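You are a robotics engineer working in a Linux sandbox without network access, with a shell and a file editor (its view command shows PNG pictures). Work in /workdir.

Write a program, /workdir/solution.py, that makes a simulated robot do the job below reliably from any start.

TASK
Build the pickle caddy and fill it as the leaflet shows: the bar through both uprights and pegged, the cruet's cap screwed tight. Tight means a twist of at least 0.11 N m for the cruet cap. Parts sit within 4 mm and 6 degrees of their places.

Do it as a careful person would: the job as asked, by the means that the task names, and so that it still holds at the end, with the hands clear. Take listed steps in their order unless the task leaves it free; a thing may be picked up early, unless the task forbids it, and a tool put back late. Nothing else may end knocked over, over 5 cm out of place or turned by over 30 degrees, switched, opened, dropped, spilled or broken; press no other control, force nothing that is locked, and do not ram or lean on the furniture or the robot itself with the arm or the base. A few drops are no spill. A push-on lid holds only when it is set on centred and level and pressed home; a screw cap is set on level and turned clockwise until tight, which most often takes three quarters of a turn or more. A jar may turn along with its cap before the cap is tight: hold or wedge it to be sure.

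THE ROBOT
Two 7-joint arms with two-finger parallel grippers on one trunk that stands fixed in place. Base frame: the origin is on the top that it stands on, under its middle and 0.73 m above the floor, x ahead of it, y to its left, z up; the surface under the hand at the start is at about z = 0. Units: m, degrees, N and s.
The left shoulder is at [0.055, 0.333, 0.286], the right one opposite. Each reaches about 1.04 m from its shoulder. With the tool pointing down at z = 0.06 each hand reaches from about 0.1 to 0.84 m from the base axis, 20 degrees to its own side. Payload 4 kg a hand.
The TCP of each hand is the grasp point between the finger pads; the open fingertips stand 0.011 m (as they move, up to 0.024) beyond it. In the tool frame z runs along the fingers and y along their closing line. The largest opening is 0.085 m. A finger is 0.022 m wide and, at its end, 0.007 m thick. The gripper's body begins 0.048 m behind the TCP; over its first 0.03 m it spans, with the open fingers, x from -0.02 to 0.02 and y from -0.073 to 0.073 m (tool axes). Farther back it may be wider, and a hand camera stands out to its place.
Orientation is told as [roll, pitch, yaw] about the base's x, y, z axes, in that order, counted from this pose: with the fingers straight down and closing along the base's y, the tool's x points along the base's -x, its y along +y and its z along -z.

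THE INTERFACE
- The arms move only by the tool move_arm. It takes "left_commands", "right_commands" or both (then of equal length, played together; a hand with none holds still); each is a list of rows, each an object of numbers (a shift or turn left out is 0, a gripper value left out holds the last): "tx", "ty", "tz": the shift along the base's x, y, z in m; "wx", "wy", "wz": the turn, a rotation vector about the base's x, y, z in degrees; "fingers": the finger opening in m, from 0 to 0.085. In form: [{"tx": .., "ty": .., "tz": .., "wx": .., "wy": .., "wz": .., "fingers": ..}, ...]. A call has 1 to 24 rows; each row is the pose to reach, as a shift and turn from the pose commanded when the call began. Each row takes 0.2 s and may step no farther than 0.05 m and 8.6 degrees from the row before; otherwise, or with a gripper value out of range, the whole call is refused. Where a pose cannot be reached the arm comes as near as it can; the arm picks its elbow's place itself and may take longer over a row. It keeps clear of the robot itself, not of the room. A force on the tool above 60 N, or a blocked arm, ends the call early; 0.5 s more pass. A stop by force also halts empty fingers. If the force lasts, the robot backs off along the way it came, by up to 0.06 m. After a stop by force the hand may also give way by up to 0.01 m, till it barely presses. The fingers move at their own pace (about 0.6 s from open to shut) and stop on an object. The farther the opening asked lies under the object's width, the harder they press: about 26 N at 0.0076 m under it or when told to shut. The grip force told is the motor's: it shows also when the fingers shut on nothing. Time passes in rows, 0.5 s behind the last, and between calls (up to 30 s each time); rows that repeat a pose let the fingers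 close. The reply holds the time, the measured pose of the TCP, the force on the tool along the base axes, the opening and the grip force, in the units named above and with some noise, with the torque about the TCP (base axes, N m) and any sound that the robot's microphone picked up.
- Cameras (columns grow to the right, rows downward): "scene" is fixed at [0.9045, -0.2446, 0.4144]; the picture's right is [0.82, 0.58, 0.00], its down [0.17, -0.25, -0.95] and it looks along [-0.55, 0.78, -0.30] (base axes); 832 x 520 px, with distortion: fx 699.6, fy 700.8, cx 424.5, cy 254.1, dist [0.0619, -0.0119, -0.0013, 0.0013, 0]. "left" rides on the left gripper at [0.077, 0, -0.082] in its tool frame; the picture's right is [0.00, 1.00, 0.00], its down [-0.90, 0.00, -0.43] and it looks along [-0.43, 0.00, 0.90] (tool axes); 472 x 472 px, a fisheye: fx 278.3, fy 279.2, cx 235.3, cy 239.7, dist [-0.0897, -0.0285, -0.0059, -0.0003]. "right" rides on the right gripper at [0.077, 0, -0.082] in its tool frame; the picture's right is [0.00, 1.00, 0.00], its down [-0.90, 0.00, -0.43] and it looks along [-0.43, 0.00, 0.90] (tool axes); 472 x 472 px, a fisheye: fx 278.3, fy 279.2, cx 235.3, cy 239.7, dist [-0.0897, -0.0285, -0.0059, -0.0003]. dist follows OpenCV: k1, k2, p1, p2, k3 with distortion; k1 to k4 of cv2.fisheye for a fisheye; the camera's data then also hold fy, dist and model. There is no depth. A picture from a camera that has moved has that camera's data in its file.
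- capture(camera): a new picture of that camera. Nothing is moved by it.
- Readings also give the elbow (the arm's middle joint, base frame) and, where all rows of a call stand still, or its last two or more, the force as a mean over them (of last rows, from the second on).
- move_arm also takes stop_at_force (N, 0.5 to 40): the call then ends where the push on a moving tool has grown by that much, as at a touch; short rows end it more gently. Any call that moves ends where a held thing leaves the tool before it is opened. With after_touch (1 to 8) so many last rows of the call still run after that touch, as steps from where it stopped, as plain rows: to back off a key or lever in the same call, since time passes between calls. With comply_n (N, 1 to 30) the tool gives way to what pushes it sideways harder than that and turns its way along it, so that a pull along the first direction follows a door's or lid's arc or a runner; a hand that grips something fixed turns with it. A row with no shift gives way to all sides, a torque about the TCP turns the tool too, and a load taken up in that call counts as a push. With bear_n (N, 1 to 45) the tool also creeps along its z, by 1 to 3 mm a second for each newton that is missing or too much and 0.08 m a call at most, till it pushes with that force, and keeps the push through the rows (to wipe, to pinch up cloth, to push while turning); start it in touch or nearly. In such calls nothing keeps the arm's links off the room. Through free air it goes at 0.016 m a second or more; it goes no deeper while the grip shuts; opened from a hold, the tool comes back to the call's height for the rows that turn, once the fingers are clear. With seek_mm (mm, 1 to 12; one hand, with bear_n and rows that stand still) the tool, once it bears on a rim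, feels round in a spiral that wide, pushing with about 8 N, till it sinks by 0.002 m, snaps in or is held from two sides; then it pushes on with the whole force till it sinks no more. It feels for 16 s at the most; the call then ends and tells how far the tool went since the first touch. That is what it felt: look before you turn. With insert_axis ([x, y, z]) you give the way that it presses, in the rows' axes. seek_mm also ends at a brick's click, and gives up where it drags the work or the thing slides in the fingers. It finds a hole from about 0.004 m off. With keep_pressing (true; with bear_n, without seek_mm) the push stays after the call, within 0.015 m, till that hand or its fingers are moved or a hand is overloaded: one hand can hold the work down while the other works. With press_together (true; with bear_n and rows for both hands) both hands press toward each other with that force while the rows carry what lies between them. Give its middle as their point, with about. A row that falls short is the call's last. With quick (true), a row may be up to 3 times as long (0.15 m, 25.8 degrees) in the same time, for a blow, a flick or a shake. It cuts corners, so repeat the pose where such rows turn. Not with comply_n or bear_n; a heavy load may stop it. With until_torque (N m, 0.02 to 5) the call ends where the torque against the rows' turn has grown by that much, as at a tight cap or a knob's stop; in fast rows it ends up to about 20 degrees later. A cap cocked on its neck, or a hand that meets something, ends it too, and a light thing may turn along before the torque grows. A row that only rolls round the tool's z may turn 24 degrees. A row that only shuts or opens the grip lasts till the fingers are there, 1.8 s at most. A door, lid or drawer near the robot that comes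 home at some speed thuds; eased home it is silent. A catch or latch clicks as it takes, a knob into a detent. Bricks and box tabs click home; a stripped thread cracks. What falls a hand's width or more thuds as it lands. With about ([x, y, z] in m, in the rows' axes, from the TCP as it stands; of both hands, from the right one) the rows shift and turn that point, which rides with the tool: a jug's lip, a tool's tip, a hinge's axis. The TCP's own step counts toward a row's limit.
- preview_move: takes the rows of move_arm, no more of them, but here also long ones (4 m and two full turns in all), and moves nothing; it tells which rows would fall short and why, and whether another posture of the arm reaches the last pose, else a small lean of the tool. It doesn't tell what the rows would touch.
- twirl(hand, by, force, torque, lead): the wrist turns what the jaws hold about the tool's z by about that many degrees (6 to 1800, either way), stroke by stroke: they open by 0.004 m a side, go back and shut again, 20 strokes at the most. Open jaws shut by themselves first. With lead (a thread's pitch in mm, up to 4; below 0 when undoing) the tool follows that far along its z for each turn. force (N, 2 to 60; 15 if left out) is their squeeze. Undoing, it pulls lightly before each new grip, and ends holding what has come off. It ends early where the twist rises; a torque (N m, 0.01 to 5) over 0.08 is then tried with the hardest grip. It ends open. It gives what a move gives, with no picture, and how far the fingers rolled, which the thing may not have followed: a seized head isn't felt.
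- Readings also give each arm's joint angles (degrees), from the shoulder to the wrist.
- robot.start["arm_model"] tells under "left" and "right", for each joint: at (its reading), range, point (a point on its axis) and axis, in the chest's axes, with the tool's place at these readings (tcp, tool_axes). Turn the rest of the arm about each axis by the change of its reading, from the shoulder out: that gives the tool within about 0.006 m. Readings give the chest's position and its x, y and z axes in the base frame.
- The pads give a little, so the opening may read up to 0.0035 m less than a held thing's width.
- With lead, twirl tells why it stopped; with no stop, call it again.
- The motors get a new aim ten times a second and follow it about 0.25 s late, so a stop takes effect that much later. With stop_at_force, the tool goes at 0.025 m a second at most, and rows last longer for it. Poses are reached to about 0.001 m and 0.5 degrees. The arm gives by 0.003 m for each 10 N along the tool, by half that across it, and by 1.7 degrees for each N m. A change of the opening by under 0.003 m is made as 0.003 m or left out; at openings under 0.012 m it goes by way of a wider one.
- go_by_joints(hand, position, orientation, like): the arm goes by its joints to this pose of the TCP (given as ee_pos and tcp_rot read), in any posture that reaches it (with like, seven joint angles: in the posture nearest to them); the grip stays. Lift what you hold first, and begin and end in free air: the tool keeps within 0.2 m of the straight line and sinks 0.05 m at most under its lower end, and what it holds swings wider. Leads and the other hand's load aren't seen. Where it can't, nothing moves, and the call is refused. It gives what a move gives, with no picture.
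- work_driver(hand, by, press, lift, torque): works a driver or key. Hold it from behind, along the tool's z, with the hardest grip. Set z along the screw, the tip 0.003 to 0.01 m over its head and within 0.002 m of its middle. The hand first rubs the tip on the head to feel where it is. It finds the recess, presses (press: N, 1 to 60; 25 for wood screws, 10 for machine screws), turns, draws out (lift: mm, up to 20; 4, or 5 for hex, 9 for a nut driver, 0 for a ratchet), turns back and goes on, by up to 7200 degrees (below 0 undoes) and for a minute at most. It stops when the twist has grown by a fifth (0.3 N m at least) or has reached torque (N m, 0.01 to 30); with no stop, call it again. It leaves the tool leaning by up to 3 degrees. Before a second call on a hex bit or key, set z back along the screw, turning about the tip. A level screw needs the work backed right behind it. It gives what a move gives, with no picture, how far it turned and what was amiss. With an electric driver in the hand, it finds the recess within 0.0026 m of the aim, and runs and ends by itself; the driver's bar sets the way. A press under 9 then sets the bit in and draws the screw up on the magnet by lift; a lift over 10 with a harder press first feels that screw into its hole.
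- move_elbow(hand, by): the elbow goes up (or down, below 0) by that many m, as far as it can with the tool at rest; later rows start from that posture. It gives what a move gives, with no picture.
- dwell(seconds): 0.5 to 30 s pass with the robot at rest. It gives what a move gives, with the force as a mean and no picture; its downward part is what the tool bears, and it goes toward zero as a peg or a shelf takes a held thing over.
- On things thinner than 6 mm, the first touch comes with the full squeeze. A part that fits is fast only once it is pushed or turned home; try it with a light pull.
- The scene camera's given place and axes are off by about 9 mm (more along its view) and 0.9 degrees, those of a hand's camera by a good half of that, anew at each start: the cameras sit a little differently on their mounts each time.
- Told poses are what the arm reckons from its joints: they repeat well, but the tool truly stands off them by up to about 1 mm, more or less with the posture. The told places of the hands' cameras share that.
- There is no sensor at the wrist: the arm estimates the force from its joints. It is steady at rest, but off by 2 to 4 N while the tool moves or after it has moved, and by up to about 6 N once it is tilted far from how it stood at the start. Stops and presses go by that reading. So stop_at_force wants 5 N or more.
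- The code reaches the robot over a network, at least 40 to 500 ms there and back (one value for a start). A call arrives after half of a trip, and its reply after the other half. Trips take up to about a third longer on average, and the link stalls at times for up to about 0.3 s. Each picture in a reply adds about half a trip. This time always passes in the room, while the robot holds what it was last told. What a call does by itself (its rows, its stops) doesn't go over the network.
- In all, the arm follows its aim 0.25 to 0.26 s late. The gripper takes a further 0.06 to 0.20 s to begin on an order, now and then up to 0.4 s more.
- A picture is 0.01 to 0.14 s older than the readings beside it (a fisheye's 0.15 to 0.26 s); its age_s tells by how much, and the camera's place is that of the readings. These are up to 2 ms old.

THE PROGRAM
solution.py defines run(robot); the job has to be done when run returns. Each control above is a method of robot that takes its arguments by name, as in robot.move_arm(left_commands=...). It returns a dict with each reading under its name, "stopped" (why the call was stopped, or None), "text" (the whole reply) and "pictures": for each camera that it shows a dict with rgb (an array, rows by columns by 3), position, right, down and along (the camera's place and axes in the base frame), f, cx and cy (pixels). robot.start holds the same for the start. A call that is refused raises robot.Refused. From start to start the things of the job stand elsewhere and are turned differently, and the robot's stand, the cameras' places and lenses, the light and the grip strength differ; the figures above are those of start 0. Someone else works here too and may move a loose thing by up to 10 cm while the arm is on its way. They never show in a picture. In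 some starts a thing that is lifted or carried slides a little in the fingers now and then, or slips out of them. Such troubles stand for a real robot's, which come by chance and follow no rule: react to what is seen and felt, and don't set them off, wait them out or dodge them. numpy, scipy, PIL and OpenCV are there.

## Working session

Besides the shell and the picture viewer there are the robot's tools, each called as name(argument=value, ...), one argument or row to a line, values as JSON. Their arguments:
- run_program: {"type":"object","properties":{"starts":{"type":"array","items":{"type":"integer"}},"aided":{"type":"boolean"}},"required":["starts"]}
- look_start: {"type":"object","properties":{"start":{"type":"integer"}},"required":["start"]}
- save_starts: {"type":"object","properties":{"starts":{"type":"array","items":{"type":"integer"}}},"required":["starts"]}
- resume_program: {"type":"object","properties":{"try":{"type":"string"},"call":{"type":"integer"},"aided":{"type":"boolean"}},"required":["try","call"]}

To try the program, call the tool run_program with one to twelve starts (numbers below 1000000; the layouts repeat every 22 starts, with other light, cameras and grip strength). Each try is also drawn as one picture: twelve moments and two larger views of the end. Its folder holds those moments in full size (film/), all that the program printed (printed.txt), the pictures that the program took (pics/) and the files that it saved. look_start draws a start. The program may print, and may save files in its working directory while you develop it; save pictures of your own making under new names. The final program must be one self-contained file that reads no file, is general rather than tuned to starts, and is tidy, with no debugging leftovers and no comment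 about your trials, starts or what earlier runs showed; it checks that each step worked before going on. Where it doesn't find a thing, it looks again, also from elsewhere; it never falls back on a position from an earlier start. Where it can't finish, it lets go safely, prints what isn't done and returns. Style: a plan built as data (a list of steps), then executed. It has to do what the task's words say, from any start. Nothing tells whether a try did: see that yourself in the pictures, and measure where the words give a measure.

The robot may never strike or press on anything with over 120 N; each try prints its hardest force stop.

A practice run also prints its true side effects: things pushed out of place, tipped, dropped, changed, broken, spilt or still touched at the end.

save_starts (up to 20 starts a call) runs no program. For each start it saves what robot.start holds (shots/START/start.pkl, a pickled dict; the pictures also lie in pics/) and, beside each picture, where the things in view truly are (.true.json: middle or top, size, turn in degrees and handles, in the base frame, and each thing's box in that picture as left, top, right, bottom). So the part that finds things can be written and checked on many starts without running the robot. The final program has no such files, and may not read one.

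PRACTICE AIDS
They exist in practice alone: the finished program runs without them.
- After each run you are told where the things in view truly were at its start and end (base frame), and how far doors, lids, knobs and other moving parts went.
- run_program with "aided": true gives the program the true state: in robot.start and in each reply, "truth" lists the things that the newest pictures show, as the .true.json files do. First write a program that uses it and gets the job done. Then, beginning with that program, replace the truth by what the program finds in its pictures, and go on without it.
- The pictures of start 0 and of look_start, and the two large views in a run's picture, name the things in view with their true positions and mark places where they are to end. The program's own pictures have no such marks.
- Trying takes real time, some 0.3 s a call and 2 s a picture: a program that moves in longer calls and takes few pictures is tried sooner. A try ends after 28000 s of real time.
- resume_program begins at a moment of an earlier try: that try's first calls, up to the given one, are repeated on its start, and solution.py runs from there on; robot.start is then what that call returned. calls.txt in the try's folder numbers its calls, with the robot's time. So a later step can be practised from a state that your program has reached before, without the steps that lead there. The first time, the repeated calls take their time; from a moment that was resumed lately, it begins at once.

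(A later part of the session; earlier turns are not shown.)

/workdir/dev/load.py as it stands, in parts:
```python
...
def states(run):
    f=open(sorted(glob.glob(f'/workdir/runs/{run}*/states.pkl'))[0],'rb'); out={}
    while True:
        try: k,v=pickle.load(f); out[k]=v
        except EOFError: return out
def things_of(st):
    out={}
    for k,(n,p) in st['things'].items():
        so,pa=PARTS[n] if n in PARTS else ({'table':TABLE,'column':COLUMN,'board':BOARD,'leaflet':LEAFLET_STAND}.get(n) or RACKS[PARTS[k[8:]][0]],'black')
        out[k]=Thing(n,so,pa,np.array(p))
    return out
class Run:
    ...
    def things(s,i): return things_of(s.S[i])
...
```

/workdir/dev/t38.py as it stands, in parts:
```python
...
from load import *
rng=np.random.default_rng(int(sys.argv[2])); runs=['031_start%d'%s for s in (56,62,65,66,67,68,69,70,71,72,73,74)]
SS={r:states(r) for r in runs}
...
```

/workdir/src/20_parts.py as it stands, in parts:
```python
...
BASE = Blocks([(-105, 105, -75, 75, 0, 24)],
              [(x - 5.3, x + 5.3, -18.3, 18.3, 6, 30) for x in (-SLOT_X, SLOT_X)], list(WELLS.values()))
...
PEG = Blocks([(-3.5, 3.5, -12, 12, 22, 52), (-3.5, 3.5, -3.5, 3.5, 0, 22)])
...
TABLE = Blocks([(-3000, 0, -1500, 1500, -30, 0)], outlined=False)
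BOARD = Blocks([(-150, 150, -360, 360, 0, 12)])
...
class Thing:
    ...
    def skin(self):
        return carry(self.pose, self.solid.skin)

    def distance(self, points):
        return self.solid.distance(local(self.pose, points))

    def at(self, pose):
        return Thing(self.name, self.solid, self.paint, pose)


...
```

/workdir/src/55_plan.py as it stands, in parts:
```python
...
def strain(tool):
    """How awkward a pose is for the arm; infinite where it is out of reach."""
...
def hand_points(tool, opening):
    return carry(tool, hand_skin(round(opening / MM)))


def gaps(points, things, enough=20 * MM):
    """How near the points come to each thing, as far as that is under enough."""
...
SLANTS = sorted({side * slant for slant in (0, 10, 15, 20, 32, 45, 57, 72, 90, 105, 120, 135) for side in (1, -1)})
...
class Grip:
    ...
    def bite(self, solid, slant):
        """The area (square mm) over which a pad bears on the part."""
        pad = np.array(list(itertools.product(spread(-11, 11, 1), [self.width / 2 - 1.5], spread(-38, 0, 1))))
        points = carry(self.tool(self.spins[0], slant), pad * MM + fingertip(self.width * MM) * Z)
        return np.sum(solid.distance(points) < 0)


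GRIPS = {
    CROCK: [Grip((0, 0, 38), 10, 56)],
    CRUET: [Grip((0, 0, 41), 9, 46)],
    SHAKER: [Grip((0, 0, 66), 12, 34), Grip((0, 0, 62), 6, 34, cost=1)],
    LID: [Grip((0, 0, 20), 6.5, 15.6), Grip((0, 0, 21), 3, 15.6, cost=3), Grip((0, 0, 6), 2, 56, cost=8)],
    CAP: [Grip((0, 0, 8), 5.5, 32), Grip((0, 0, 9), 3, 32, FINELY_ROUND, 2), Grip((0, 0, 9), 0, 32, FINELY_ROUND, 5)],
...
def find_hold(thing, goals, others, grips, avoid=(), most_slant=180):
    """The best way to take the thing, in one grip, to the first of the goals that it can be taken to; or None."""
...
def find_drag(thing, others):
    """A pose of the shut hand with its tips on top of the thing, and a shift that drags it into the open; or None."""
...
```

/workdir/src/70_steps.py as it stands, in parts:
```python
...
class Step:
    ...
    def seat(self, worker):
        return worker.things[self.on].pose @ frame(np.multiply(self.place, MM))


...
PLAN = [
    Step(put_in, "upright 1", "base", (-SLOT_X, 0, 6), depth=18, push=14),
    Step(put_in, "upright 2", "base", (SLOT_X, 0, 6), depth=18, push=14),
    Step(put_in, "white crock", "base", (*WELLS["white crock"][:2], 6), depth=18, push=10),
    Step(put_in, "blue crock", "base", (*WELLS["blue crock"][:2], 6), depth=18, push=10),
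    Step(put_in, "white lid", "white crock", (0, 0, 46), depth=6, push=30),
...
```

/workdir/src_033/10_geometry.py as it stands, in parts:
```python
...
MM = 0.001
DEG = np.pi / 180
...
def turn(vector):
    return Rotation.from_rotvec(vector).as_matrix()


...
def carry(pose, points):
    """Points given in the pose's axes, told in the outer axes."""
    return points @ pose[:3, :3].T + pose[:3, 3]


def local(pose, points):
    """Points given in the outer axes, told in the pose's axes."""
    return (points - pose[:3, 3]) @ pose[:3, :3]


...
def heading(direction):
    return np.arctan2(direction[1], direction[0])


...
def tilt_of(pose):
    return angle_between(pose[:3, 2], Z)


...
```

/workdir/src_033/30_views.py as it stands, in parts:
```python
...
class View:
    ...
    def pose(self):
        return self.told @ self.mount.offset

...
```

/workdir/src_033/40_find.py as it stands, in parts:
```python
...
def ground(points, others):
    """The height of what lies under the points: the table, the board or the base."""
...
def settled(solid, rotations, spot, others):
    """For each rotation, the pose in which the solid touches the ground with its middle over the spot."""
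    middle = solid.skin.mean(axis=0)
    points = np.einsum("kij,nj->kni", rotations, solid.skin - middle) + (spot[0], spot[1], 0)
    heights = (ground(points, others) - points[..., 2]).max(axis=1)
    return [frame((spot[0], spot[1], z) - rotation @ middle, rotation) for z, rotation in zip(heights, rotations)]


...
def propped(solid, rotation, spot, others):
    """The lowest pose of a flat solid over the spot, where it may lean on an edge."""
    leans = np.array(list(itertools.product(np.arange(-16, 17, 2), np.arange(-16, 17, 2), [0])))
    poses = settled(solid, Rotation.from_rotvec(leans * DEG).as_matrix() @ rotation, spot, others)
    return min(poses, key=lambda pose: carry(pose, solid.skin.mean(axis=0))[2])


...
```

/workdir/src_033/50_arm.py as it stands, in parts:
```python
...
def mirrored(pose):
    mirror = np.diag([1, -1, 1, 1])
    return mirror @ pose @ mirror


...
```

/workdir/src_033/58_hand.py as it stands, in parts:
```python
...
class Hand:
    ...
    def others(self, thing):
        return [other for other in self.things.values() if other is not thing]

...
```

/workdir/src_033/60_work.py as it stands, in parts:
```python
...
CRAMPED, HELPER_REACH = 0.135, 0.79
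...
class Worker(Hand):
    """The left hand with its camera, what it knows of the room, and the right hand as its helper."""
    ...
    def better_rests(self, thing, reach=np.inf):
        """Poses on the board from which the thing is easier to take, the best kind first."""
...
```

```bash
cd /workdir/dev; export OMP_NUM_THREADS=1 OPENBLAS_NUM_THREADS=1; cat > t46.py <<'E'
from load import *
R=Run('038_start91'); caps=[c for c in R.caps if c>731]; print(caps)
for c in caps[:14]:
    T=R.things(c); p=T['peg 2']; print(c,np.round(p.centre*1e3,1),round(tilt_of(p.pose)/DEG),round(heading(p.pose[:3,2])/DEG))
T=R.things(caps[-1]); peg=T['peg 2']
for k,t in T.items(): print(k,np.round(t.pose[:3,3]*1e3),round(heading(t.pose[:3,0])/DEG,1),end='; ')
print()
peg.pose=settled(PEG,np.array([turn(heading(peg.pose[:3,2])*Z)@turn(90*DEG*Y)]),peg.centre,[T['table']])[0]
print(np.round(peg.pose,3))
oth=[t for t in T.values() if t is not peg]
print('peg skin in board', np.round(local(T['board'].pose,peg.skin).min(0)*1e3),np.round(local(T['board'].pose,peg.skin).max(0)*1e3))
for g in GRIPS[PEG]:
    for sl in SLANTS:
        b=g.bite(PEG,sl)
        for spin in g.spins:
            tool=peg.pose@g.tool(spin,sl); s=strain(tool)
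            if s<np.inf and b>15:
                pts=np.vstack([hand_points(tool,g.width*MM),hand_points(tool,g.opening)])
                gs=[(o.name,round(gaps(pts,[o]).min()*1e3,1)) for o in oth if gaps(pts,[o]).min()<0.004]
                print(g.point,g.depth,g.width,'slant',sl,'spin',spin,'bite',b,'strain %.1f'%s,gs,'self %.1f'%(peg.distance(hand_points(tool,g.opening)).min()*1e3))
E
python3 t46.py
```

```text
[735, 738, 741, 744, 747, 750, 759, 762, 765, 773, 776, 779, 782, 786, 789, 792, 795, 799, 802, 805, 808, 812, 815, 818, 821, 825, 828, 831, 834, 838, 841, 844, 847]
735 [446.  726.9  36.9] 1 -60
738 [446.  726.9  36.9] 1 -60
741 [446.  726.9  36.9] 1 -60
744 [446.  726.9  36.9] 1 -60
747 [474.3 758.4  14.9] 109 -51
750 [474.3 758.4  14.9] 109 -51
759 [485.7 730.9  14.6] 109 -51
762 [485.7 730.9  14.6] 109 -51
765 [485.2 735.4  10.7] 109 -52
773 [485.3 735.5  11. ] 107 -52
776 [485.3 735.5  11. ] 107 -52
779 [485.3 735.5  11. ] 107 -52
782 [485.3 735.5  11. ] 107 -52
786 [488.9 740.7   6.2] 99 -54
table [519.   0.   0.] 0.0; column [ 55. 333.   0.] 0.0; right column [  55. -333.    0.] 0.0; board [320. 600.  -0.] -0.1; base [337. 597.  12.] 4.0; leaflet [138. 676.   0.] -0.1; upright 1 [249. 591.  18.] -176.0; upright 2 [425. 604.  18.] -176.0; bar [335. 597. 142.] 3.8; shaker [371. 636.  18.] -30.1; cruet [299. 631.  18.] 83.6; blue lid [376. 565.  64.] -31.6; blue crock [376. 565.  18.] -74.4; white crock [304. 560.  18.] -24.8; white lid [304. 560.  64.] -41.1; cap [299. 631.  80.] 83.7; peg 1 [236. 590. 128.] 4.1; peg 2 [473. 762.   8.] 154.0; rack of upright 1 [389. 400.  12.] -90.0; rack of upright 2 [389. 800.  12.] -90.3; rack of peg 1 [420. 310.  12.] -90.4; rack of peg 2 [420. 890.  12.] -90.4; 
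[[ 0.     0.808  0.59   0.471]
 [-0.     0.59  -0.808  0.765]
 [-1.     0.     0.     0.003]
 [ 0.     0.     0.     1.   ]]
peg skin in board [149. 116.   0.] [192. 167.   7.]
(0, 0, 45) 5.5 24 slant -135 spin 0 bite 156 strain 0.1 [('table', np.float64(-8.2)), ('board', np.float64(-5.5))] self 9.0
(0, 0, 45) 5.5 24 slant -120 spin 0 bite 137 strain 0.1 [('table', np.float64(-6.8)), ('board', np.float64(-5.6))] self 9.0
(0, 0, 45) 5.5 24 slant -105 spin 0 bite 129 strain 0.1 [('table', np.float64(-4.7)), ('board', np.float64(-5.6))] self 9.0
(0, 0, 45) 5.5 24 slant -90 spin 0 bite 126 strain 0.2 [('table', np.float64(-2.0)), ('board', np.float64(-4.9))] self 9.0
(0, 0, 45) 5.5 24 slant -72 spin 0 bite 125 strain 0.3 [('table', np.float64(-5.1)), ('board', np.float64(-3.8))] self 9.0
(0, 0, 45) 5.5 24 slant -57 spin 0 bite 114 strain 0.4 [('table', np.float64(-7.1)), ('board', np.float64(-2.6))] self 9.0
(0, 0, 45) 5.5 24 slant -45 spin 0 bite 105 strain 0.4 [('table', np.float64(-8.2)), ('board', np.float64(-1.9))] self 9.0
(0, 0, 45) 5.5 24 slant -32 spin 0 bite 96 strain 0.5 [('table', np.float64(-8.7)), ('board', np.float64(-1.1))] self 9.0
(0, 0, 45) 5.5 24 slant 32 spin 180 bite 96 strain 0.1 [('table', np.float64(-8.7)), ('board', np.float64(-1.1))] self 9.0
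(0, 0, 45) 5.5 24 slant 45 spin 180 bite 105 strain 0.1 [('table', np.float64(-8.2)), ('board', np.float64(-1.9))] self 9.0
(0, 0, 45) 5.5 24 slant 57 spin 180 bite 114 strain 0.1 [('table', np.float64(-7.1)), ('board', np.float64(-2.6))] self 9.0
(0, 0, 45) 5.5 24 slant 72 spin 180 bite 125 strain 0.2 [('table', np.float64(-5.1)), ('board', np.float64(-3.8))] self 9.0
(0, 0, 45) 5.5 24 slant 90 spin 180 bite 126 strain 0.3 [('table', np.float64(-2.0)), ('board', np.float64(-4.9))] self 9.0
(0, 0, 45) 5.5 24 slant 105 spin 180 bite 129 strain 0.4 [('table', np.float64(-4.7)), ('board', np.float64(-5.6))] self 9.0
(0, 0, 45) 5.5 24 slant 120 spin 180 bite 137 strain 0.5 [('table', np.float64(-6.8)), ('board', np.float64(-5.6))] self 9.0
(0, 0, 45) 5.5 24 slant 135 spin 180 bite 156 strain 0.6 [('table', np.float64(-8.2)), ('board', np.float64(-5.4))] self 9.0
(0, 0, 38) 2 24 slant -135 spin 0 bite 113 strain 0.1 [('table', np.float64(-5.7)), ('board', np.float64(-5.7))] self 9.0
(0, 0, 38) 2 24 slant -120 spin 0 bite 117 strain 0.1 [('table', np.float64(-3.7)), ('board', np.float64(-5.9))] self 9.0
(0, 0, 38) 2 24 slant -105 spin 0 bite 120 strain 0.1 [('table', np.float64(-1.3)), ('board', np.float64(-5.7))] self 9.0
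(0, 0, 38) 2 24 slant -90 spin 0 bite 132 strain 0.2 [('table', np.float64(1.5)), ('board', np.float64(-4.8))] self 9.0
(0, 0, 38) 2 24 slant -72 spin 0 bite 120 strain 0.3 [('table', np.float64(-1.8)), ('board', np.float64(-5.0))] self 9.0
(0, 0, 38) 2 24 slant -57 spin 0 bite 116 strain 0.4 [('table', np.float64(-4.2)), ('board', np.float64(-2.6))] self 9.0
(0, 0, 38) 2 24 slant -45 spin 0 bite 105 strain 0.4 [('table', np.float64(-5.7)), ('board', np.float64(-2.4))] self 9.0
(0, 0, 38) 2 24 slant -32 spin 0 bite 114 strain 0.5 [('table', np.float64(-6.9)), ('board', np.float64(-2.3))] self 9.0
(0, 0, 38) 2 24 slant 32 spin 180 bite 114 strain 0.1 [('table', np.float64(-6.9)), ('board', np.float64(-2.3))] self 9.0
(0, 0, 38) 2 24 slant 45 spin 180 bite 105 strain 0.1 [('table', np.float64(-5.7)), ('board', np.float64(-2.4))] self 9.0
(0, 0, 38) 2 24 slant 57 spin 180 bite 116 strain 0.1 [('table', np.float64(-4.2)), ('board', np.float64(-2.6))] self 9.0
(0, 0, 38) 2 24 slant 72 spin 180 bite 120 strain 0.2 [('table', np.float64(-1.8)), ('board', np.float64(-5.0))] self 9.0
(0, 0, 38) 2 24 slant 90 spin 180 bite 132 strain 0.3 [('table', np.float64(1.5)), ('board', np.float64(-4.8))] self 9.0
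(0, 0, 38) 2 24 slant 105 spin 180 bite 120 strain 0.4 [('table', np.float64(-1.3)), ('board', np.float64(-5.7))] self 9.0
(0, 0, 38) 2 24 slant 120 spin 180 bite 117 strain 0.5 [('table', np.float64(-3.7)), ('board', np.float64(-5.9))] self 9.0
(0, 0, 38) 2 24 slant 135 spin 180 bite 113 strain 0.7 [('table', np.float64(-5.7)), ('board', np.float64(-5.7))] self 9.0
(0, 0, 38) -1.2 24 slant -135 spin 0 bite 91 strain 0.1 [('table', np.float64(-3.4)), ('board', np.float64(-6.0))] self 9.0
(0, 0, 38) -1.2 24 slant -120 spin 0 bite 72 strain 0.1 [('table', np.float64(-1.0)), ('board', np.float64(-5.1))] self 9.0
(0, 0, 38) -1.2 24 slant -105 spin 0 bite 53 strain 0.1 [('table', np.float64(1.8)), ('board', np.float64(-4.7))] self 9.0
(0, 0, 38) -1.2 24 slant -90 spin 0 bite 44 strain 0.2 [('board', np.float64(-5.3))] self 9.0
(0, 0, 38) -1.2 24 slant -72 spin 0 bite 57 strain 0.3 [('table', np.float64(1.2)), ('board', np.float64(-2.3))] self 9.0
(0, 0, 38) -1.2 24 slant -57 spin 0 bite 75 strain 0.4 [('table', np.float64(-1.5)), ('board', np.float64(-1.4))] self 9.0
(0, 0, 38) -1.2 24 slant -45 spin 0 bite 83 strain 0.4 [('table', np.float64(-3.4)), ('board', np.float64(-0.5))] self 9.0
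(0, 0, 38) -1.2 24 slant -32 spin 0 bite 87 strain 0.5 [('table', np.float64(-5.2)), ('board', np.float64(-0.7))] self 9.0
(0, 0, 38) -1.2 24 slant 32 spin 180 bite 87 strain 0.1 [('table', np.float64(-5.2)), ('board', np.float64(-0.7))] self 9.0
(0, 0, 38) -1.2 24 slant 45 spin 180 bite 83 strain 0.1 [('table', np.float64(-3.4)), ('board', np.float64(-0.5))] self 9.0
(0, 0, 38) -1.2 24 slant 57 spin 180 bite 75 strain 0.1 [('table', np.float64(-1.5)), ('board', np.float64(-1.4))] self 9.0
(0, 0, 38) -1.2 24 slant 72 spin 180 bite 57 strain 0.2 [('table', np.float64(1.2)), ('board', np.float64(-2.3))] self 9.0
(0, 0, 38) -1.2 24 slant 90 spin 180 bite 44 strain 0.3 [('board', np.float64(-5.3))] self 9.0
(0, 0, 38) -1.2 24 slant 105 spin 180 bite 53 strain 0.4 [('table', np.float64(1.8)), ('board', np.float64(-4.7))] self 9.0
(0, 0, 38) -1.2 24 slant 120 spin 180 bite 72 strain 0.5 [('table', np.float64(-1.0)), ('board', np.float64(-5.1))] self 9.0
(0, 0, 38) -1.2 24 slant 135 spin 180 bite 91 strain 0.7 [('table', np.float64(-3.4)), ('board', np.float64(-6.0))] self 9.0
(0, 0, 28) -4.7 24 slant -57 spin 0 bite 33 strain 0.4 [('table', np.float64(1.5)), ('board', np.float64(-2.5))] self 9.0
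(0, 0, 28) -4.7 24 slant -45 spin 0 bite 65 strain 0.4 [('table', np.float64(-1.0)), ('board', np.float64(-2.9))] self 9.0
(0, 0, 28) -4.7 24 slant -32 spin 0 bite 106 strain 0.5 [('table', np.float64(-3.3)), ('board', np.float64(-2.5))] self 9.0
(0, 0, 28) -4.7 24 slant 32 spin 180 bite 106 strain 0.1 [('table', np.float64(-3.3)), ('board', np.float64(-2.5))] self 9.0
(0, 0, 28) -4.7 24 slant 45 spin 180 bite 65 strain 0.1 [('table', np.float64(-1.0)), ('board', np.float64(-2.9))] self 9.0
(0, 0, 28) -4.7 24 slant 57 spin 180 bite 33 strain 0.1 [('table', np.float64(1.5)), ('board', np.float64(-2.5))] self 9.0
(0, 0, 46) -4.7 24 slant -135 spin 0 bite 65 strain 0.1 [('table', np.float64(-1.0)), ('board', np.float64(-5.5))] self 9.0
(0, 0, 46) -4.7 24 slant -120 spin 0 bite 28 strain 0.1 [('table', np.float64(2.1)), ('board', np.float64(-3.9))] self 9.0
(0, 0, 46) -4.7 24 slant 120 spin 180 bite 28 strain 0.5 [('table', np.float64(2.1)), ('board', np.float64(-3.9))] self 9.0
(0, 0, 46) -4.7 24 slant 135 spin 180 bite 65 strain 0.6 [('table', np.float64(-1.0)), ('board', np.float64(-5.5))] self 9.0
(0, 0, 25) -8.1 24 slant -45 spin 0 bite 28 strain 0.4 [('table', np.float64(1.4)), ('board', np.float64(-1.9))] self 9.0
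(0, 0, 25) -8.1 24 slant -32 spin 0 bite 80 strain 0.5 [('table', np.float64(-1.5)), ('board', np.float64(-2.6))] self 9.0
(0, 0, 25) -8.1 24 slant 32 spin 180 bite 80 strain 0.1 [('table', np.float64(-1.5)), ('board', np.float64(-2.6))] self 9.0
(0, 0, 25) -8.1 24 slant 45 spin 180 bite 28 strain 0.1 [('table', np.float64(1.4)), ('board', np.float64(-1.9))] self 9.0
(0, 0, 49) -8.1 24 slant -135 spin 0 bite 28 strain 0.1 [('table', np.float64(1.4)), ('board', np.float64(-5.7))] self 9.0
(0, 0, 49) -8.1 24 slant 135 spin 180 bite 28 strain 0.6 [('table', np.float64(1.4)), ('board', np.float64(-5.7))] self 9.0
```

```bash
cd /workdir; grep -n "def propped" -A32 src/40_find.py; grep -n "def settled" -A12 src/40_find.py; grep -n "def landed" -A12 src/40_find.py; grep -n "def ground" -A14 src/40_find.py;  grep -n "def spread" -A5 src/10_geometry.py; grep -n "def table_edge" -A22 src/40_find.py; cat dev/pegdrop.py
```

```text
32:def propped(solid, rotation, spot, others):
33-    """The lowest pose of a flat solid over the spot, where it may lean on an edge."""
34-    leans = np.array(list(itertools.product(np.arange(-16, 17, 2), np.arange(-16, 17, 2), [0])))
35-    poses = settled(solid, Rotation.from_rotvec(leans * DEG).as_matrix() @ rotation, spot, others)
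36-    return min(poses, key=lambda pose: carry(pose, solid.skin.mean(axis=0))[2])
37-
38-
39-def plain_rests(solid):
40-    """The poses in which a solid stands or lies on the board."""
41-    if solid is BOARD:
42-        return [frame()]
43-    rotations = [np.eye(3)]
44-    if solid in (CRUET, SHAKER, UPRIGHT, PEG):
45-        rotations.append(turn(90 * DEG * Y))
46-    return [shifted(pose, BOARD_TOP * Z) for pose in settled(solid, np.array(rotations), (0, 0), [])]
47-
48-
49-def round_rests(solid, spot, others):
50-    """The poses in which a round solid over that spot tips no further."""
51-    poses = []
52-    for yaw in spread(0, np.pi, 18 * DEG):
53-        rotations = Rotation.from_rotvec(np.radians(np.arange(0, 360, 6))[:, None] * level(yaw)).as_matrix()
54-        ring = settled(solid, rotations, spot, others)
55-        heights = np.array([carry(pose, solid.skin.mean(axis=0))[2] for pose in ring])
56-        lowest = np.min([np.roll(heights, k) for k in (-2, -1, 1, 2)], axis=0)
57-        poses += [pose for pose, stays in zip(ring, heights < lowest + 0.3 * MM) if stays]
58-    return poses
59-
60-
61-def telling_pixels(view, paint, others):
62-    """The pixels that show neither the hand, nor a known part, nor the floor beyond the table."""
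63-    mask = view.past_hand.copy()
64-    for other in others:
16:def settled(solid, rotations, spot, others):
17-    """For each rotation, the pose in which the solid touches the ground with its middle over the spot."""
18-    middle = solid.skin.mean(axis=0)
19-    points = np.einsum("kij,nj->kni", rotations, solid.skin - middle) + (spot[0], spot[1], 0)
20-    heights = (ground(points, others) - points[..., 2]).max(axis=1)
21-    return [frame((spot[0], spot[1], z) - rotation @ middle, rotation) for z, rotation in zip(heights, rotations)]
22-
23-
24-def landed(thing, others):
25-    """The pose in which the thing ends if it falls straight down."""
26-    pose, fall = thing.pose, -2 * MM * Z
27-    while pose[2, 3] > 0 and gaps(carry(pose, thing.solid.skin) + fall, others).min() > -1.5 * MM:
28-        pose = shifted(pose, fall)
24:def landed(thing, others):
25-    """The pose in which the thing ends if it falls straight down."""
26-    pose, fall = thing.pose, -2 * MM * Z
27-    while pose[2, 3] > 0 and gaps(carry(pose, thing.solid.skin) + fall, others).min() > -1.5 * MM:
28-        pose = shifted(pose, fall)
29-    return pose
30-
31-
32-def propped(solid, rotation, spot, others):
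33-    """The lowest pose of a flat solid over the spot, where it may lean on an edge."""
34-    leans = np.array(list(itertools.product(np.arange(-16, 17, 2), np.arange(-16, 17, 2), [0])))
35-    poses = settled(solid, Rotation.from_rotvec(leans * DEG).as_matrix() @ rotation, spot, others)
36-    return min(poses, key=lambda pose: carry(pose, solid.skin.mean(axis=0))[2])
7:def ground(points, others):
8-    """The height of what lies under the points: the table, the board or the base."""
9-    height = np.zeros(points.shape[:-1])
10-    for slab in (other for other in others if other.solid in (BOARD, BASE)):
11-        over = np.all(np.abs(local(slab.pose, points)[..., :2]) < slab.solid.high[:2], axis=-1)
12-        height[over] = np.maximum(height[over], slab.pose[2, 3] + slab.solid.high[2])
13-    return height
14-
15-
16-def settled(solid, rotations, spot, others):
17-    """For each rotation, the pose in which the solid touches the ground with its middle over the spot."""
18-    middle = solid.skin.mean(axis=0)
19-    points = np.einsum("kij,nj->kni", rotations, solid.skin - middle) + (spot[0], spot[1], 0)
20-    heights = (ground(points, others) - points[..., 2]).max(axis=1)
21-    return [frame((spot[0], spot[1], z) - rotation @ middle, rotation) for z, rotation in zip(heights, rotations)]
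101:def spread(low, high, step):
102-    """Evenly spaced middles of the pieces into which low..high is cut."""
103-    count = max(1, int(np.ceil((high - low) / step)))
104-    return low + (np.arange(count) + 0.5) * (high - low) / count
105-
106-
89:def table_edge(views, board):
90-    """The x at which the grey of the table ends in front of the board."""
91-    cells = map_cells(board.centre[:2] + np.array([[0.16, -0.36], [0.4, 0.36]]))
92-    grey = np.median(paint_map(views, [view.past_hand for view in views], "grey", cells), axis=1)
93-    return cells[np.argmax(np.cumsum(grey - 0.5)), 0, 0]
94-
95-
96-def leaflet_pose(views, board):
97-    """Where the leaflet leans behind the board."""
98-    feet = [(board.centre[0] - behind * MM, board.centre[1] + aside * MM, 0)
99-            for behind in (160, 180, 200) for aside in range(-150, 151, 25)]
100-    trials = [Thing("leaflet", LEAFLET, "grey", frame(foot, turn(LEAFLET_SLOPE * Y))) for foot in feet]
101-    return best((fit(trial, views, at_rest(trial), (), (9, 6, 4, 2.5, 2)), trial.pose) for trial in trials)[1]
102-
103-
104-def footprint_kernel(points):
105-    """Weights that reward paint just within the points' hull and punish it just outside."""
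106-    half = int(norm(points).max() / MAP_CELL) + 7
107-    inside = np.zeros((2 * half + 1, 2 * half + 1), np.uint8)
108-    hull = cv2.convexHull(np.rint(16 * (points[:, ::-1] / MAP_CELL + half)).astype(np.int32))
109-    cv2.fillConvexPoly(inside, hull, 1, shift=4)
110-    brush = cv2.getStructuringElement(cv2.MORPH_ELLIPSE, (11, 11))
111-    outer, inner = cv2.dilate(inside, brush) - inside, inside - cv2.erode(inside, brush)


# ---- dev only: let the pegs fall near the caddy, to practise the recovery
_RNG=[]; _DROPPED=set()
_carry_to=Hand.carry_to
def _carry_drop(self,tool):
    R=_ROBOT[0]
    if not _RNG: _RNG.append(np.random.default_rng(int(np.asarray(R.start['pictures']['left']['rgb']).sum())))
    rng=_RNG[0]; name=self.load.name
    if self.arm.side!='left' or name in _DROPPED or not name.startswith('peg'): return _carry_to(self,tool)
    _DROPPED.add(name); play=self.arm.play; n=[0]
    def dropping(poses,opening=None,**o):
        n[0]+=1
        if n[0]<2: return play(poses,opening,**o)
        self.arm.play=play; reach=rng.uniform(0.01,0.09)
        k=next(i for i,p in enumerate(poses) if norm((p[:3,3]-tool[:3,3])[:2])<reach); k0=max(0,k-6)
        if k0: play(poses[:k0])
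        rows=line(self.arm.pose,poses[k0])+poses[k0+1:k+1]; rows+=rows[-1:]
        cmd=self.arm._commands(rows,None)
        for r in cmd['left_commands'][-2:]: r['fingers']=min(0.085,(self.grip.width+6)*MM)
        self.arm.note(R.move_arm(**cmd)); R.say('DROP',name,'row',k,'of',len(poses),_r(self.arm.pose[:3,3]))
        self.arm.set_opening(max(0,self.grip.width-8)*MM); return False
    self.arm.play=dropping
    try: return _carry_to(self,tool)
    finally: self.arm.play=play
Hand.carry_to=_carry_drop
_co=carry_out
def carry_out(w,step):
    if _co(w,step,4 if step.part.startswith('peg') else 8): return True
    print('GAVE UP',step.part); w.withdraw()
    return step.part=='peg 1'
def review(w): return []
```

```bash
cd /workdir; cat src/40_find.py | sed -n 1,215p
```

```text
# ---------------------------------------------------------------- finding things

MAP_CELL = 3 * MM
BASE_AREA = np.array([[-0.12], [0.12]])


def ground(points, others):
    """The height of what lies under the points: the table, the board or the base."""
    height = np.zeros(points.shape[:-1])
    for slab in (other for other in others if other.solid in (BOARD, BASE)):
        over = np.all(np.abs(local(slab.pose, points)[..., :2]) < slab.solid.high[:2], axis=-1)
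        height[over] = np.maximum(height[over], slab.pose[2, 3] + slab.solid.high[2])
    return height


def settled(solid, rotations, spot, others):
    """For each rotation, the pose in which the solid touches the ground with its middle over the spot."""
    middle = solid.skin.mean(axis=0)
    points = np.einsum("kij,nj->kni", rotations, solid.skin - middle) + (spot[0], spot[1], 0)
    heights = (ground(points, others) - points[..., 2]).max(axis=1)
    return [frame((spot[0], spot[1], z) - rotation @ middle, rotation) for z, rotation in zip(heights, rotations)]


def landed(thing, others):
    """The pose in which the thing ends if it falls straight down."""
    pose, fall = thing.pose, -2 * MM * Z
    while pose[2, 3] > 0 and gaps(carry(pose, thing.solid.skin) + fall, others).min() > -1.5 * MM:
        pose = shifted(pose, fall)
    return pose


def propped(solid, rotation, spot, others):
    """The lowest pose of a flat solid over the spot, where it may lean on an edge."""
    leans = np.array(list(itertools.product(np.arange(-16, 17, 2), np.arange(-16, 17, 2), [0])))
    poses = settled(solid, Rotation.from_rotvec(leans * DEG).as_matrix() @ rotation, spot, others)
    return min(poses, key=lambda pose: carry(pose, solid.skin.mean(axis=0))[2])


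def plain_rests(solid):
    """The poses in which a solid stands or lies on the board."""
    if solid is BOARD:
        return [frame()]
    rotations = [np.eye(3)]
    if solid in (CRUET, SHAKER, UPRIGHT, PEG):
        rotations.append(turn(90 * DEG * Y))
    return [shifted(pose, BOARD_TOP * Z) for pose in settled(solid, np.array(rotations), (0, 0), [])]


def round_rests(solid, spot, others):
    """The poses in which a round solid over that spot tips no further."""
    poses = []
    for yaw in spread(0, np.pi, 18 * DEG):
        rotations = Rotation.from_rotvec(np.radians(np.arange(0, 360, 6))[:, None] * level(yaw)).as_matrix()
        ring = settled(solid, rotations, spot, others)
        heights = np.array([carry(pose, solid.skin.mean(axis=0))[2] for pose in ring])
        lowest = np.min([np.roll(heights, k) for k in (-2, -1, 1, 2)], axis=0)
        poses += [pose for pose, stays in zip(ring, heights < lowest + 0.3 * MM) if stays]
    return poses


def telling_pixels(view, paint, others):
    """The pixels that show neither the hand, nor a known part, nor the floor beyond the table."""
    mask = view.past_hand.copy()
    for other in others:
        if other.solid is TABLE:
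            mask *= 1 - view.paint("brown red") * (view.table_x > other.pose[0, 3] - 2 * MM)
        elif other.solid is BASE and other.paint != paint:
            continue
        elif other.name in PARTS and (other.centre - view.eye) @ view.pose[:3, 2] > 50 * MM:
            cv2.fillConvexPoly(mask, view.hull(other.skin), 0)
    return mask


def paint_map(views, masks, paint, points):
    """How well each point suits the paint, as a mean over the views."""
    total, weight = 0.0, 2.0
    for view, mask in zip(views, masks):
        pixels = view.pixels(points)
        seen = view.shows(pixels) * sample(mask, pixels) / np.maximum(norm(points - view.eye), 0.3) ** 2
        total, weight = total + seen * sample(view.paint(paint), pixels), weight + seen
    return (total / weight).astype(np.float32)


def map_cells(area):
    xs, ys = np.meshgrid(*(np.arange(low, high, MAP_CELL) for low, high in area.T), indexing="ij")
    return np.stack([xs, ys, 0 * xs], axis=-1)


def table_edge(views, board):
    """The x at which the grey of the table ends in front of the board."""
    cells = map_cells(board.centre[:2] + np.array([[0.16, -0.36], [0.4, 0.36]]))
    grey = np.median(paint_map(views, [view.past_hand for view in views], "grey", cells), axis=1)
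    return cells[np.argmax(np.cumsum(grey - 0.5)), 0, 0]


def leaflet_pose(views, board):
    """Where the leaflet leans behind the board."""
    feet = [(board.centre[0] - behind * MM, board.centre[1] + aside * MM, 0)
            for behind in (160, 180, 200) for aside in range(-150, 151, 25)]
    trials = [Thing("leaflet", LEAFLET, "grey", frame(foot, turn(LEAFLET_SLOPE * Y))) for foot in feet]
    return best((fit(trial, views, at_rest(trial), (), (9, 6, 4, 2.5, 2)), trial.pose) for trial in trials)[1]


def footprint_kernel(points):
    """Weights that reward paint just within the points' hull and punish it just outside."""
    half = int(norm(points).max() / MAP_CELL) + 7
    inside = np.zeros((2 * half + 1, 2 * half + 1), np.uint8)
    hull = cv2.convexHull(np.rint(16 * (points[:, ::-1] / MAP_CELL + half)).astype(np.int32))
    cv2.fillConvexPoly(inside, hull, 1, shift=4)
    brush = cv2.getStructuringElement(cv2.MORPH_ELLIPSE, (11, 11))
    outer, inner = cv2.dilate(inside, brush) - inside, inside - cv2.erode(inside, brush)
    return (inner / inner.sum() - 0.85 * outer / outer.sum()).astype(np.float32)


def guesses(thing, views, area, others, count, floors=(TABLE, BOARD)):
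    """Rough poses at which the paint seen from above suits the thing's footprint, best first."""
    cells, masks = map_cells(area), [telling_pixels(view, thing.paint, others) for view in views]
    cells[..., 2] = np.maximum(ground(cells, [other for other in others if other.solid in floors]) - BOARD_TOP, 0)
    solid, found = thing.solid, []
    for rest in plain_rests(solid):
        skin = carry(rest, solid.skin)
        low, high = np.percentile(skin[:, 2], (50, 85))
        image = np.minimum(*(paint_map(views, masks, thing.paint, cells + height * Z) for height in (low, high)))
        outline = skin[(skin[:, 2] > low - 15 * MM) & (skin[:, 2] < high + 15 * MM)]
        step = min(30 * DEG, 8 * MM / norm(outline[:, :2]).max())
        yaws = np.arange(-np.pi / 2, np.pi / 2, step)
        if solid.round and tilt_of(rest) < DEG:
            yaws = yaws[:1]
        scores = np.array([cv2.filter2D(image, -1, footprint_kernel((outline @ turn(yaw * Z).T)[:, :2]),
                                        borderType=cv2.BORDER_REPLICATE) for yaw in yaws])
        peaks = scores.max(axis=0)
        if solid in RACKS and tilt_of(rest) < DEG:  # it stands only in a rack, and the racks are on the board
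            peaks *= ground(cells, others) > 0
        for other in (other for other in others if other.solid not in floors):
            near = norm((cells - other.centre)[..., :2]) < other.solid.radius + 30 * MM
            peaks[near] *= other.distance(cells[near] + low * Z) > 0.7 * solid.high[:2].min()
        for _ in range(count):
            cell = np.unravel_index(peaks.argmax(), peaks.shape)
            found.append((peaks[cell], frame(cells[cell], turn(yaws[scores[:, cell[0], cell[1]].argmax()] * Z)) @ rest))
            peaks[norm(cells - cells[cell]) < min(solid.radius * 1.3, 60 * MM)] = 0
    found.sort(key=lambda guess: -guess[0])
    return [pose for score, pose in found[:count] if score > max(0.06, 0.4 * found[0][0])]


def outline_guesses(thing, views, base, count=12):
    """Rough poses on the base at which the edges seen there suit the outline of a flat thing, whatever its paint."""
    rest = shifted(plain_rests(thing.solid)[-1], BASE.high[2] * Z)
    outline = carry(rest, thing.solid.lines[0])
    outline = outline[outline[:, 2] > outline[:, 2].max() - MM]
    cells, half = map_cells(base.centre[:2] + BASE_AREA), int(norm(outline[:, :2]).max() / MAP_CELL) + 1
    image, found = paint_map(views, [view.past_hand for view in views], "edge", cells + outline[0, 2] * Z), []
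    for yaw in spread(0, 2 * np.pi, 3 * DEG):
        spots = (outline @ turn(yaw * Z).T)[:, :2] / MAP_CELL
        kernel = np.histogram2d(*spots.T, bins=np.arange(-half - 0.5, half + 1))[0]
        scores = cv2.filter2D(image, -1, kernel - cv2.GaussianBlur(kernel, (0, 0), 2), borderType=cv2.BORDER_CONSTANT)
        found.append((scores.max(), frame(cells.reshape(-1, 3)[scores.argmax()], turn(yaw * Z)) @ rest))
    return [pose for _, pose in sorted(found, key=lambda guess: -guess[0])[:count]]


def best_views(views, point, count=4):
    """The nearest views that show the point."""
    def shows(view):
        pixel = view.pixels(point[None])
        return view.shows(pixel)[0] and sample(view.past_hand, pixel)[0] > 0.5

    return sorted(filter(shows, views), key=lambda view: norm(view.eye - point))[:count]


class Cover:
    """Tells for a pose how well a thing's silhouettes cover its paint and nothing else."""

    def __init__(self, thing, views, others):
        self.thing, self.views, self.images = thing, views, []
        for view in views:
            paint, distance = view.paint(thing.paint), norm(thing.centre - view.eye)
            image = (paint - 0.45) * view.past_hand
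            for other in others:
                if other.name in PARTS and (other.centre - view.eye) @ view.pose[:3, 2] > 30 * MM:
                    within = cv2.fillConvexPoly(np.zeros_like(paint), view.hull(other.skin), 1) > 0
                    if within.any() and paint[within].mean() > 0.5:
                        image[within] = 0
            self.images.append(image * distance ** 2)

    def __call__(self, pose):
        total, points = 0.0, carry(pose, self.thing.solid.skin[::3])
        for view, image in zip(self.views, self.images):
            hull = view.hull(points)
            left, top = np.maximum(hull.min(axis=0)[0], 0)
            right, bottom = hull.max(axis=0)[0] + 1
            patch = image[top:max(bottom, top), left:max(right, left)]
            if patch.size:
                total += np.sum(patch * cv2.fillConvexPoly(np.zeros_like(patch), hull - (left, top), 1))
        return total

    def slid(self, pose):
        """The pose, shifted over the ground to where it covers best."""
        for step in np.array([8, 6, 4, 2.5, 1.5]) * MM:
            pose = max([pose] + [shifted(pose, step * level(way)) for way in spread(0, 2 * np.pi, 61 * DEG)], key=self)
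        return pose

    def freed(self, pose):
        """The pose, shifted and turned in any way to where it covers best."""
        solid, score = self.thing.solid, self(pose)
        for step in np.array([12, 12, 8, 8, 8, 5, 5, 5, 3, 3, 3, 2, 2]) * MM:
            for way in np.vstack([np.eye(6), -np.eye(6)]) * step:
                trial = shifted(turned(pose, turn(way[3:] / solid.radius), carry(pose, solid.middle)), way[:3])
                score, pose = best([(score, pose), (self(trial), trial)])
        return pose


def ways_to_lie(thing, views, others, thorough):
    """The poses near the thing's rough one that are worth a close fit."""
    solid, middle = thing.solid, thing.solid.skin.mean(axis=0)
    spot = carry(thing.pose, middle)
    if solid is BOARD:
```

```bash
cd /workdir/dev; export OMP_NUM_THREADS=1 OPENBLAS_NUM_THREADS=1; cat > t47.py <<'E'
"""t47.py NAME SEED N [strip]: random rests along the carry corridor, chain of hold / helper / drag"""
from load import *
rng=np.random.default_rng(int(sys.argv[2])); runs=['031_start%d'%s for s in (56,62,65,66,67,68,69,70,71,72,73,74)]+['038_start91']
SS={r:states(r) for r in runs}; mode=sys.argv[4] if len(sys.argv)>4 else ''
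res=[]; t1=time.time()
while len(res)<int(sys.argv[3]) and time.time()-t1<540:
    name=rng.choice(sys.argv[1].split(','))
    run=runs[rng.integers(len(runs))]; S=SS[run]; key=[k for k in S if isinstance(k,tuple) and k[1]==name]
    if not key: continue
    T=things_of(S[key[0]]); w=Worker.__new__(Worker); w.things=T; w.failed_takes=[]; w.seats={}; w.load=None
    th=T[name]; step=[s for s in PLAN if s.part==name][0]; goal=step.seat(w); u=rng.uniform(0.1,0.9)
    spot=u*th.centre+(1-u)*goal[:3,3]+rng.normal(0,0.04,3); spot[2]=0; oth=w.others(th); yaw=rng.uniform(0,6.28)
    if mode=='strip': spot[0]=rng.uniform(0.465,0.505)
    if spot[0]>T['table'].pose[0,3]-0.008: continue
    pose=propped(th.solid,turn(yaw*Z)@turn(90*DEG*Y),spot,oth)
    sk=carry(pose,th.solid.skin)
    if gaps(sk,[o for o in oth if o.solid not in (BOARD,BASE,TABLE)]).min()<0.5*MM: continue
    if ground(spot[None],oth)[0]<ground(sk,oth).max()-13*MM: continue
    th.pose=pose; G=GRIPS[th.solid]; G2=awkward_grips(th.solid) if 'awkward_grips' in globals() else G
    desc='%s %s world %s base %s tilt %.0f head %.0f edge %.0f'%(name,run[-2:],np.round(th.centre*1e3),np.round(local(T['base'].pose,th.centre)*1e3),tilt_of(pose)/DEG,heading(pose[:3,2])/DEG,T['table'].pose[0,3]*1e3)
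    def helper(sh):
        H={n:o.at(mirrored(o.pose)) for n,o in T.items()}; twin=H[name]
        return find_hold(twin,map(mirrored,w.better_rests(th,HELPER_REACH)),[o for o in H.values() if o is not twin],[replace(g,depth=g.depth-sh) for g in G])
    out=''; t0=time.time()
    for k in range(4):
        h=find_hold(th,list(w.better_rests(th))[:8],oth,G2)
        if h: out+='L' if h.grip in G[:8] else 'l'; desc+=' %s d%.1f o%.0f'%(h.grip.point,h.grip.depth,h.grip.opening*1e3); break
        if helper(0) or helper(2.5): out+='R'; break
        d=find_drag(th,oth)
        if not d: out+='-'; break
        out+='D'; desc+=' drag%s'%np.round(d[1][:2]*1e3)
        th.pose=propped(th.solid,turn(heading(th.pose[:3,2])*Z)@turn(90*DEG*Y),carry(th.pose,th.solid.skin.mean(axis=0))+d[1],oth)
    res.append(out)
    if out not in ('L',): print('  ',out,desc,'%.0fs'%(time.time()-t0),flush=True)
print({k:res.count(k) for k in set(res)},flush=True)
E
(python3 t47.py "peg 1,peg 2" 1 120 > /tmp/o1.txt &  python3 t47.py "peg 1,peg 2" 2 50 strip > /tmp/o2.txt; wait); cat /tmp/o1.txt /tmp/o2.txt
```

```text
   DL peg 2 67 world [404. 535.  15.] base [-145.  -72.    3.] tilt 90 head 145 edge 516 drag[79. 10.] (0, 0, 38) d2.0 o42 6s
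   - peg 1 65 world [364. 551.  40.] base [-0. 27. 28.] tilt 90 head 170 edge 567 16s
   DL peg 1 73 world [370. 767.  15.] base [-154.  -10.    4.] tilt 90 head -180 edge 519 drag[-74.  31.] (0, 0, 38) d2.0 o42 7s
   DL peg 1 73 world [335. 746.  15.] base [-131.  -43.    4.] tilt 90 head 161 edge 519 drag[-63.  49.] (0, 0, 38) d2.0 o42 7s
   DL peg 1 91 world [205. 589.  15.] base [-133.    1.    3.] tilt 90 head -144 edge 519 drag[-10.  79.] (0, 0, 38) d2.0 o42 9s
   DL peg 1 68 world [398. 529.  15.] base [-131.   -6.    4.] tilt 90 head 41 edge 470 drag[ 33. -44.] (0, 0, 38) d2.0 o42 8s
   DL peg 1 56 world [434. 899.  15.] base [-183.  -66.    3.] tilt 90 head -28 edge 570 drag[-79.  10.] (0, 0, 38) d2.0 o42 3s
   DL peg 1 68 world [316. 742.  40.] base [88. 57. 27.] tilt 90 head 14 edge 470 drag[-49.  63.] (0, 0, 38) d2.0 o42 6s
   DL peg 1 74 world [533. 719.  11.] base [ 67. 112.  -1.] tilt 75 head -160 edge 567 drag[ 4. 30.] (0, 0, 38) d2.0 o42 5s
   DL peg 1 72 world [522. 804.  15.] base [115. 116.   3.] tilt 88 head -96 edge 569 drag[11. 28.] (0, 0, 38) d-1.2 o42 3s
   DL peg 2 68 world [331. 550.  40.] base [-104.   59.   28.] tilt 90 head 153 edge 470 drag[-74.  31.] (0, 0, 38) d2.0 o42 6s
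   DL peg 1 67 world [361. 829.  15.] base [136.  24.   4.] tilt 90 head -20 edge 516 drag[-63.  49.] (0, 0, 38) d2.0 o42 6s
   DL peg 1 67 world [383. 862.  15.] base [172.   9.   4.] tilt 90 head 129 edge 516 drag[-74.  31.] (0, 0, 38) d2.0 o42 3s
   - peg 1 70 world [551. 877.   4.] base [ 276. -126.   -9.] tilt 90 head -148 edge 567 2s
   DL peg 1 62 world [444. 872.  15.] base [220. -52.   4.] tilt 90 head -72 edge 518 drag[ 33. -44.] (0, 0, 28) d-4.7 o42 3s
   DL peg 2 71 world [490. 594.  40.] base [-90. -66.  28.] tilt 90 head 51 edge 566 drag[ 31. -74.] (0, 0, 38) d-1.2 o42 3s
   DL peg 2 70 world [484. 453.  15.] base [-133.    2.    4.] tilt 90 head -104 edge 567 drag[ 49. -63.] (0, 0, 28) d-4.7 o42 7s
   DL peg 1 91 world [298. 480.  15.] base [ -48. -114.    3.] tilt 90 head 3 edge 519 drag[ 79. -10.] (0, 0, 38) d2.0 o42 5s
   DL peg 2 72 world [449. 370.  16.] base [  37. -316.    4.] tilt 90 head 39 edge 569 drag[-63. -49.] (0, 0, 38) d2.0 o42 5s
   DL peg 1 65 world [438. 687.  15.] base [136. -47.   3.] tilt 90 head 2 edge 567 drag[79. 10.] (0, 0, 38) d2.0 o42 5s
   DDL peg 2 67 world [388. 549.  15.] base [-134.  -54.    3.] tilt 90 head -138 edge 516 drag[-74. -31.] drag[ -4. -30.] (0, 0, 38) d2.0 o42 8s
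   DL peg 1 71 world [445. 879.  16.] base [191.  -3.   4.] tilt 90 head 19 edge 566 drag[-79.  10.] (0, 0, 38) d2.0 o42 3s
   DL peg 1 91 world [311. 490.  15.] base [ -34. -105.    3.] tilt 90 head 128 edge 519 drag[ 74. -31.] (0, 0, 38) d2.0 o42 6s
   DDDD peg 2 73 world [443. 654.  40.] base [-49.  74.  28.] tilt 90 head 83 edge 519 drag[ 44. -33.] drag[ -4. -30.] drag[  4. -30.] drag[ -4. -30.] 13s
   DL peg 1 65 world [393. 676.  15.] base [126.  -2.   3.] tilt 90 head 147 edge 567 drag[-63.  49.] (0, 0, 28) d-4.7 o42 9s
   DDDD peg 1 56 world [505. 839.  15.] base [-144.   17.    3.] tilt 90 head -94 edge 570 drag[33. 44.] drag[ -4. -30.] drag[ 4. 30.] drag[ -4. -30.] 14s
   DDDD peg 1 56 world [466. 874.  15.] base [-167.  -29.    3.] tilt 90 head -77 edge 570 drag[55.  7.] drag[ 18. -24.] drag[-4. 30.] drag[  4. -30.] 9s
   DL peg 2 70 world [413. 476.  40.] base [-99.  69.  28.] tilt 90 head -53 edge 567 drag[-74.  31.] (0, 0, 38) d2.0 o42 5s
   DL peg 1 72 world [493. 836.  16.] base [ 87. 149.   3.] tilt 90 head -160 edge 569 drag[30. -4.] (0, 0, 28) d-4.7 o42 3s
   DL peg 1 72 world [490. 786.  16.] base [83. 99.  3.] tilt 90 head -16 edge 569 drag[44. 33.] (0, 0, 38) d-1.2 o42 2s
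   - peg 1 74 world [539. 750.   9.] base [ 69. 143.  -3.] tilt 80 head 127 edge 567 1s
   DL peg 2 71 world [473. 548.  16.] base [-136.  -52.    3.] tilt 90 head 122 edge 566 drag[ 49. -63.] (0, 0, 38) d-1.2 o42 3s
   DL peg 1 62 world [339. 704.  40.] base [60. 64. 28.] tilt 90 head 21 edge 518 drag[-79. -10.] (0, 0, 38) d2.0 o42 4s
   DL peg 1 91 world [257. 544.  40.] base [-84. -47.  27.] tilt 90 head -100 edge 519 drag[ 10. -79.] (0, 0, 38) d-1.2 o42 5s
   DL peg 1 73 world [264. 601.  15.] base [  20. -100.    3.] tilt 90 head 54 edge 519 drag[-51.  21.] (0, 0, 38) d2.0 o42 3s
   - peg 1 70 world [452. 583.  40.] base [ 1. 15. 27.] tilt 90 head -7 edge 567 11s
   DD- peg 2 65 world [543. 304.   4.] base [-245. -154.   -9.] tilt 90 head -81 edge 567 drag[-4. 30.] drag[-4. 30.] 7s
   DL peg 1 66 world [483. 872.  15.] base [ 187. -122.    4.] tilt 90 head -56 edge 568 drag[ 31. -74.] (0, 0, 38) d2.0 o42 2s
   DL peg 2 65 world [456. 617.  40.] base [ 67. -65.  27.] tilt 90 head 134 edge 567 drag[79. 10.] (0, 0, 28) d-4.7 o42 5s
   DL peg 1 91 world [389. 498.  15.] base [  44. -103.    3.] tilt 90 head 54 edge 519 drag[ 74. -31.] (0, 0, 28) d-4.7 o42 5s
   DL peg 1 73 world [431. 709.  40.] base [-103.   57.   28.] tilt 90 head -110 edge 519 drag[49. 63.] (0, 0, 28) d-4.7 o42 5s
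   DL peg 2 71 world [438. 558.  16.] base [-129.  -17.    3.] tilt 90 head 165 edge 566 drag[-74. -31.] (0, 0, 38) d2.0 o42 7s
   DL peg 2 72 world [470. 392.  16.] base [  58. -294.    4.] tilt 90 head -9 edge 569 drag[-79. -10.] (0, 0, 28) d-4.7 o42 2s
{'L': 77, 'DDL': 1, 'DL': 34, 'DD-': 1, '-': 4, 'DDDD': 3}
   - peg 2 69 world [501. 416.   4.] base [ 132. -190.   -8.] tilt 90 head -139 edge 519 2s
   DL peg 2 72 world [485. 583.  16.] base [  75. -104.    4.] tilt 90 head -10 edge 569 drag[ 21. -51.] (0, 0, 38) d2.0 o42 3s
   DL peg 1 72 world [472. 822.  16.] base [ 65. 136.   3.] tilt 90 head -143 edge 569 drag[55.  7.] (0, 0, 28) d-4.7 o42 4s
   DD- peg 1 91 world [494. 616.   4.] base [157.   8.  -8.] tilt 90 head 97 edge 519 drag[-4. 30.] drag[-4. 30.] 11s
   - peg 2 73 world [496. 408.   4.] base [191. 150.  -9.] tilt 90 head -118 edge 519 2s
   D- peg 1 65 world [470. 801.  15.] base [250. -78.   3.] tilt 90 head 57 edge 567 drag[ 63. -49.] 6s
   DL peg 2 66 world [495. 449.  15.] base [-235. -161.    4.] tilt 90 head 96 edge 568 drag[33. 44.] (0, 0, 38) d2.0 o42 4s
   DL peg 2 56 world [475. 603.  40.] base [93. 47. 28.] tilt 90 head 65 edge 570 drag[ 63. -49.] (0, 0, 38) d-1.2 o42 7s
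   - peg 1 73 world [490. 657.   4.] base [-57. 120.  -8.] tilt 90 head -59 edge 519 2s
   D- peg 2 73 world [501. 499.   4.] base [100. 146.  -9.] tilt 90 head 133 edge 519 drag[ -4. -30.] 5s
{'DD-': 1, 'DL': 4, 'L': 40, '-': 3, 'D-': 2}
```

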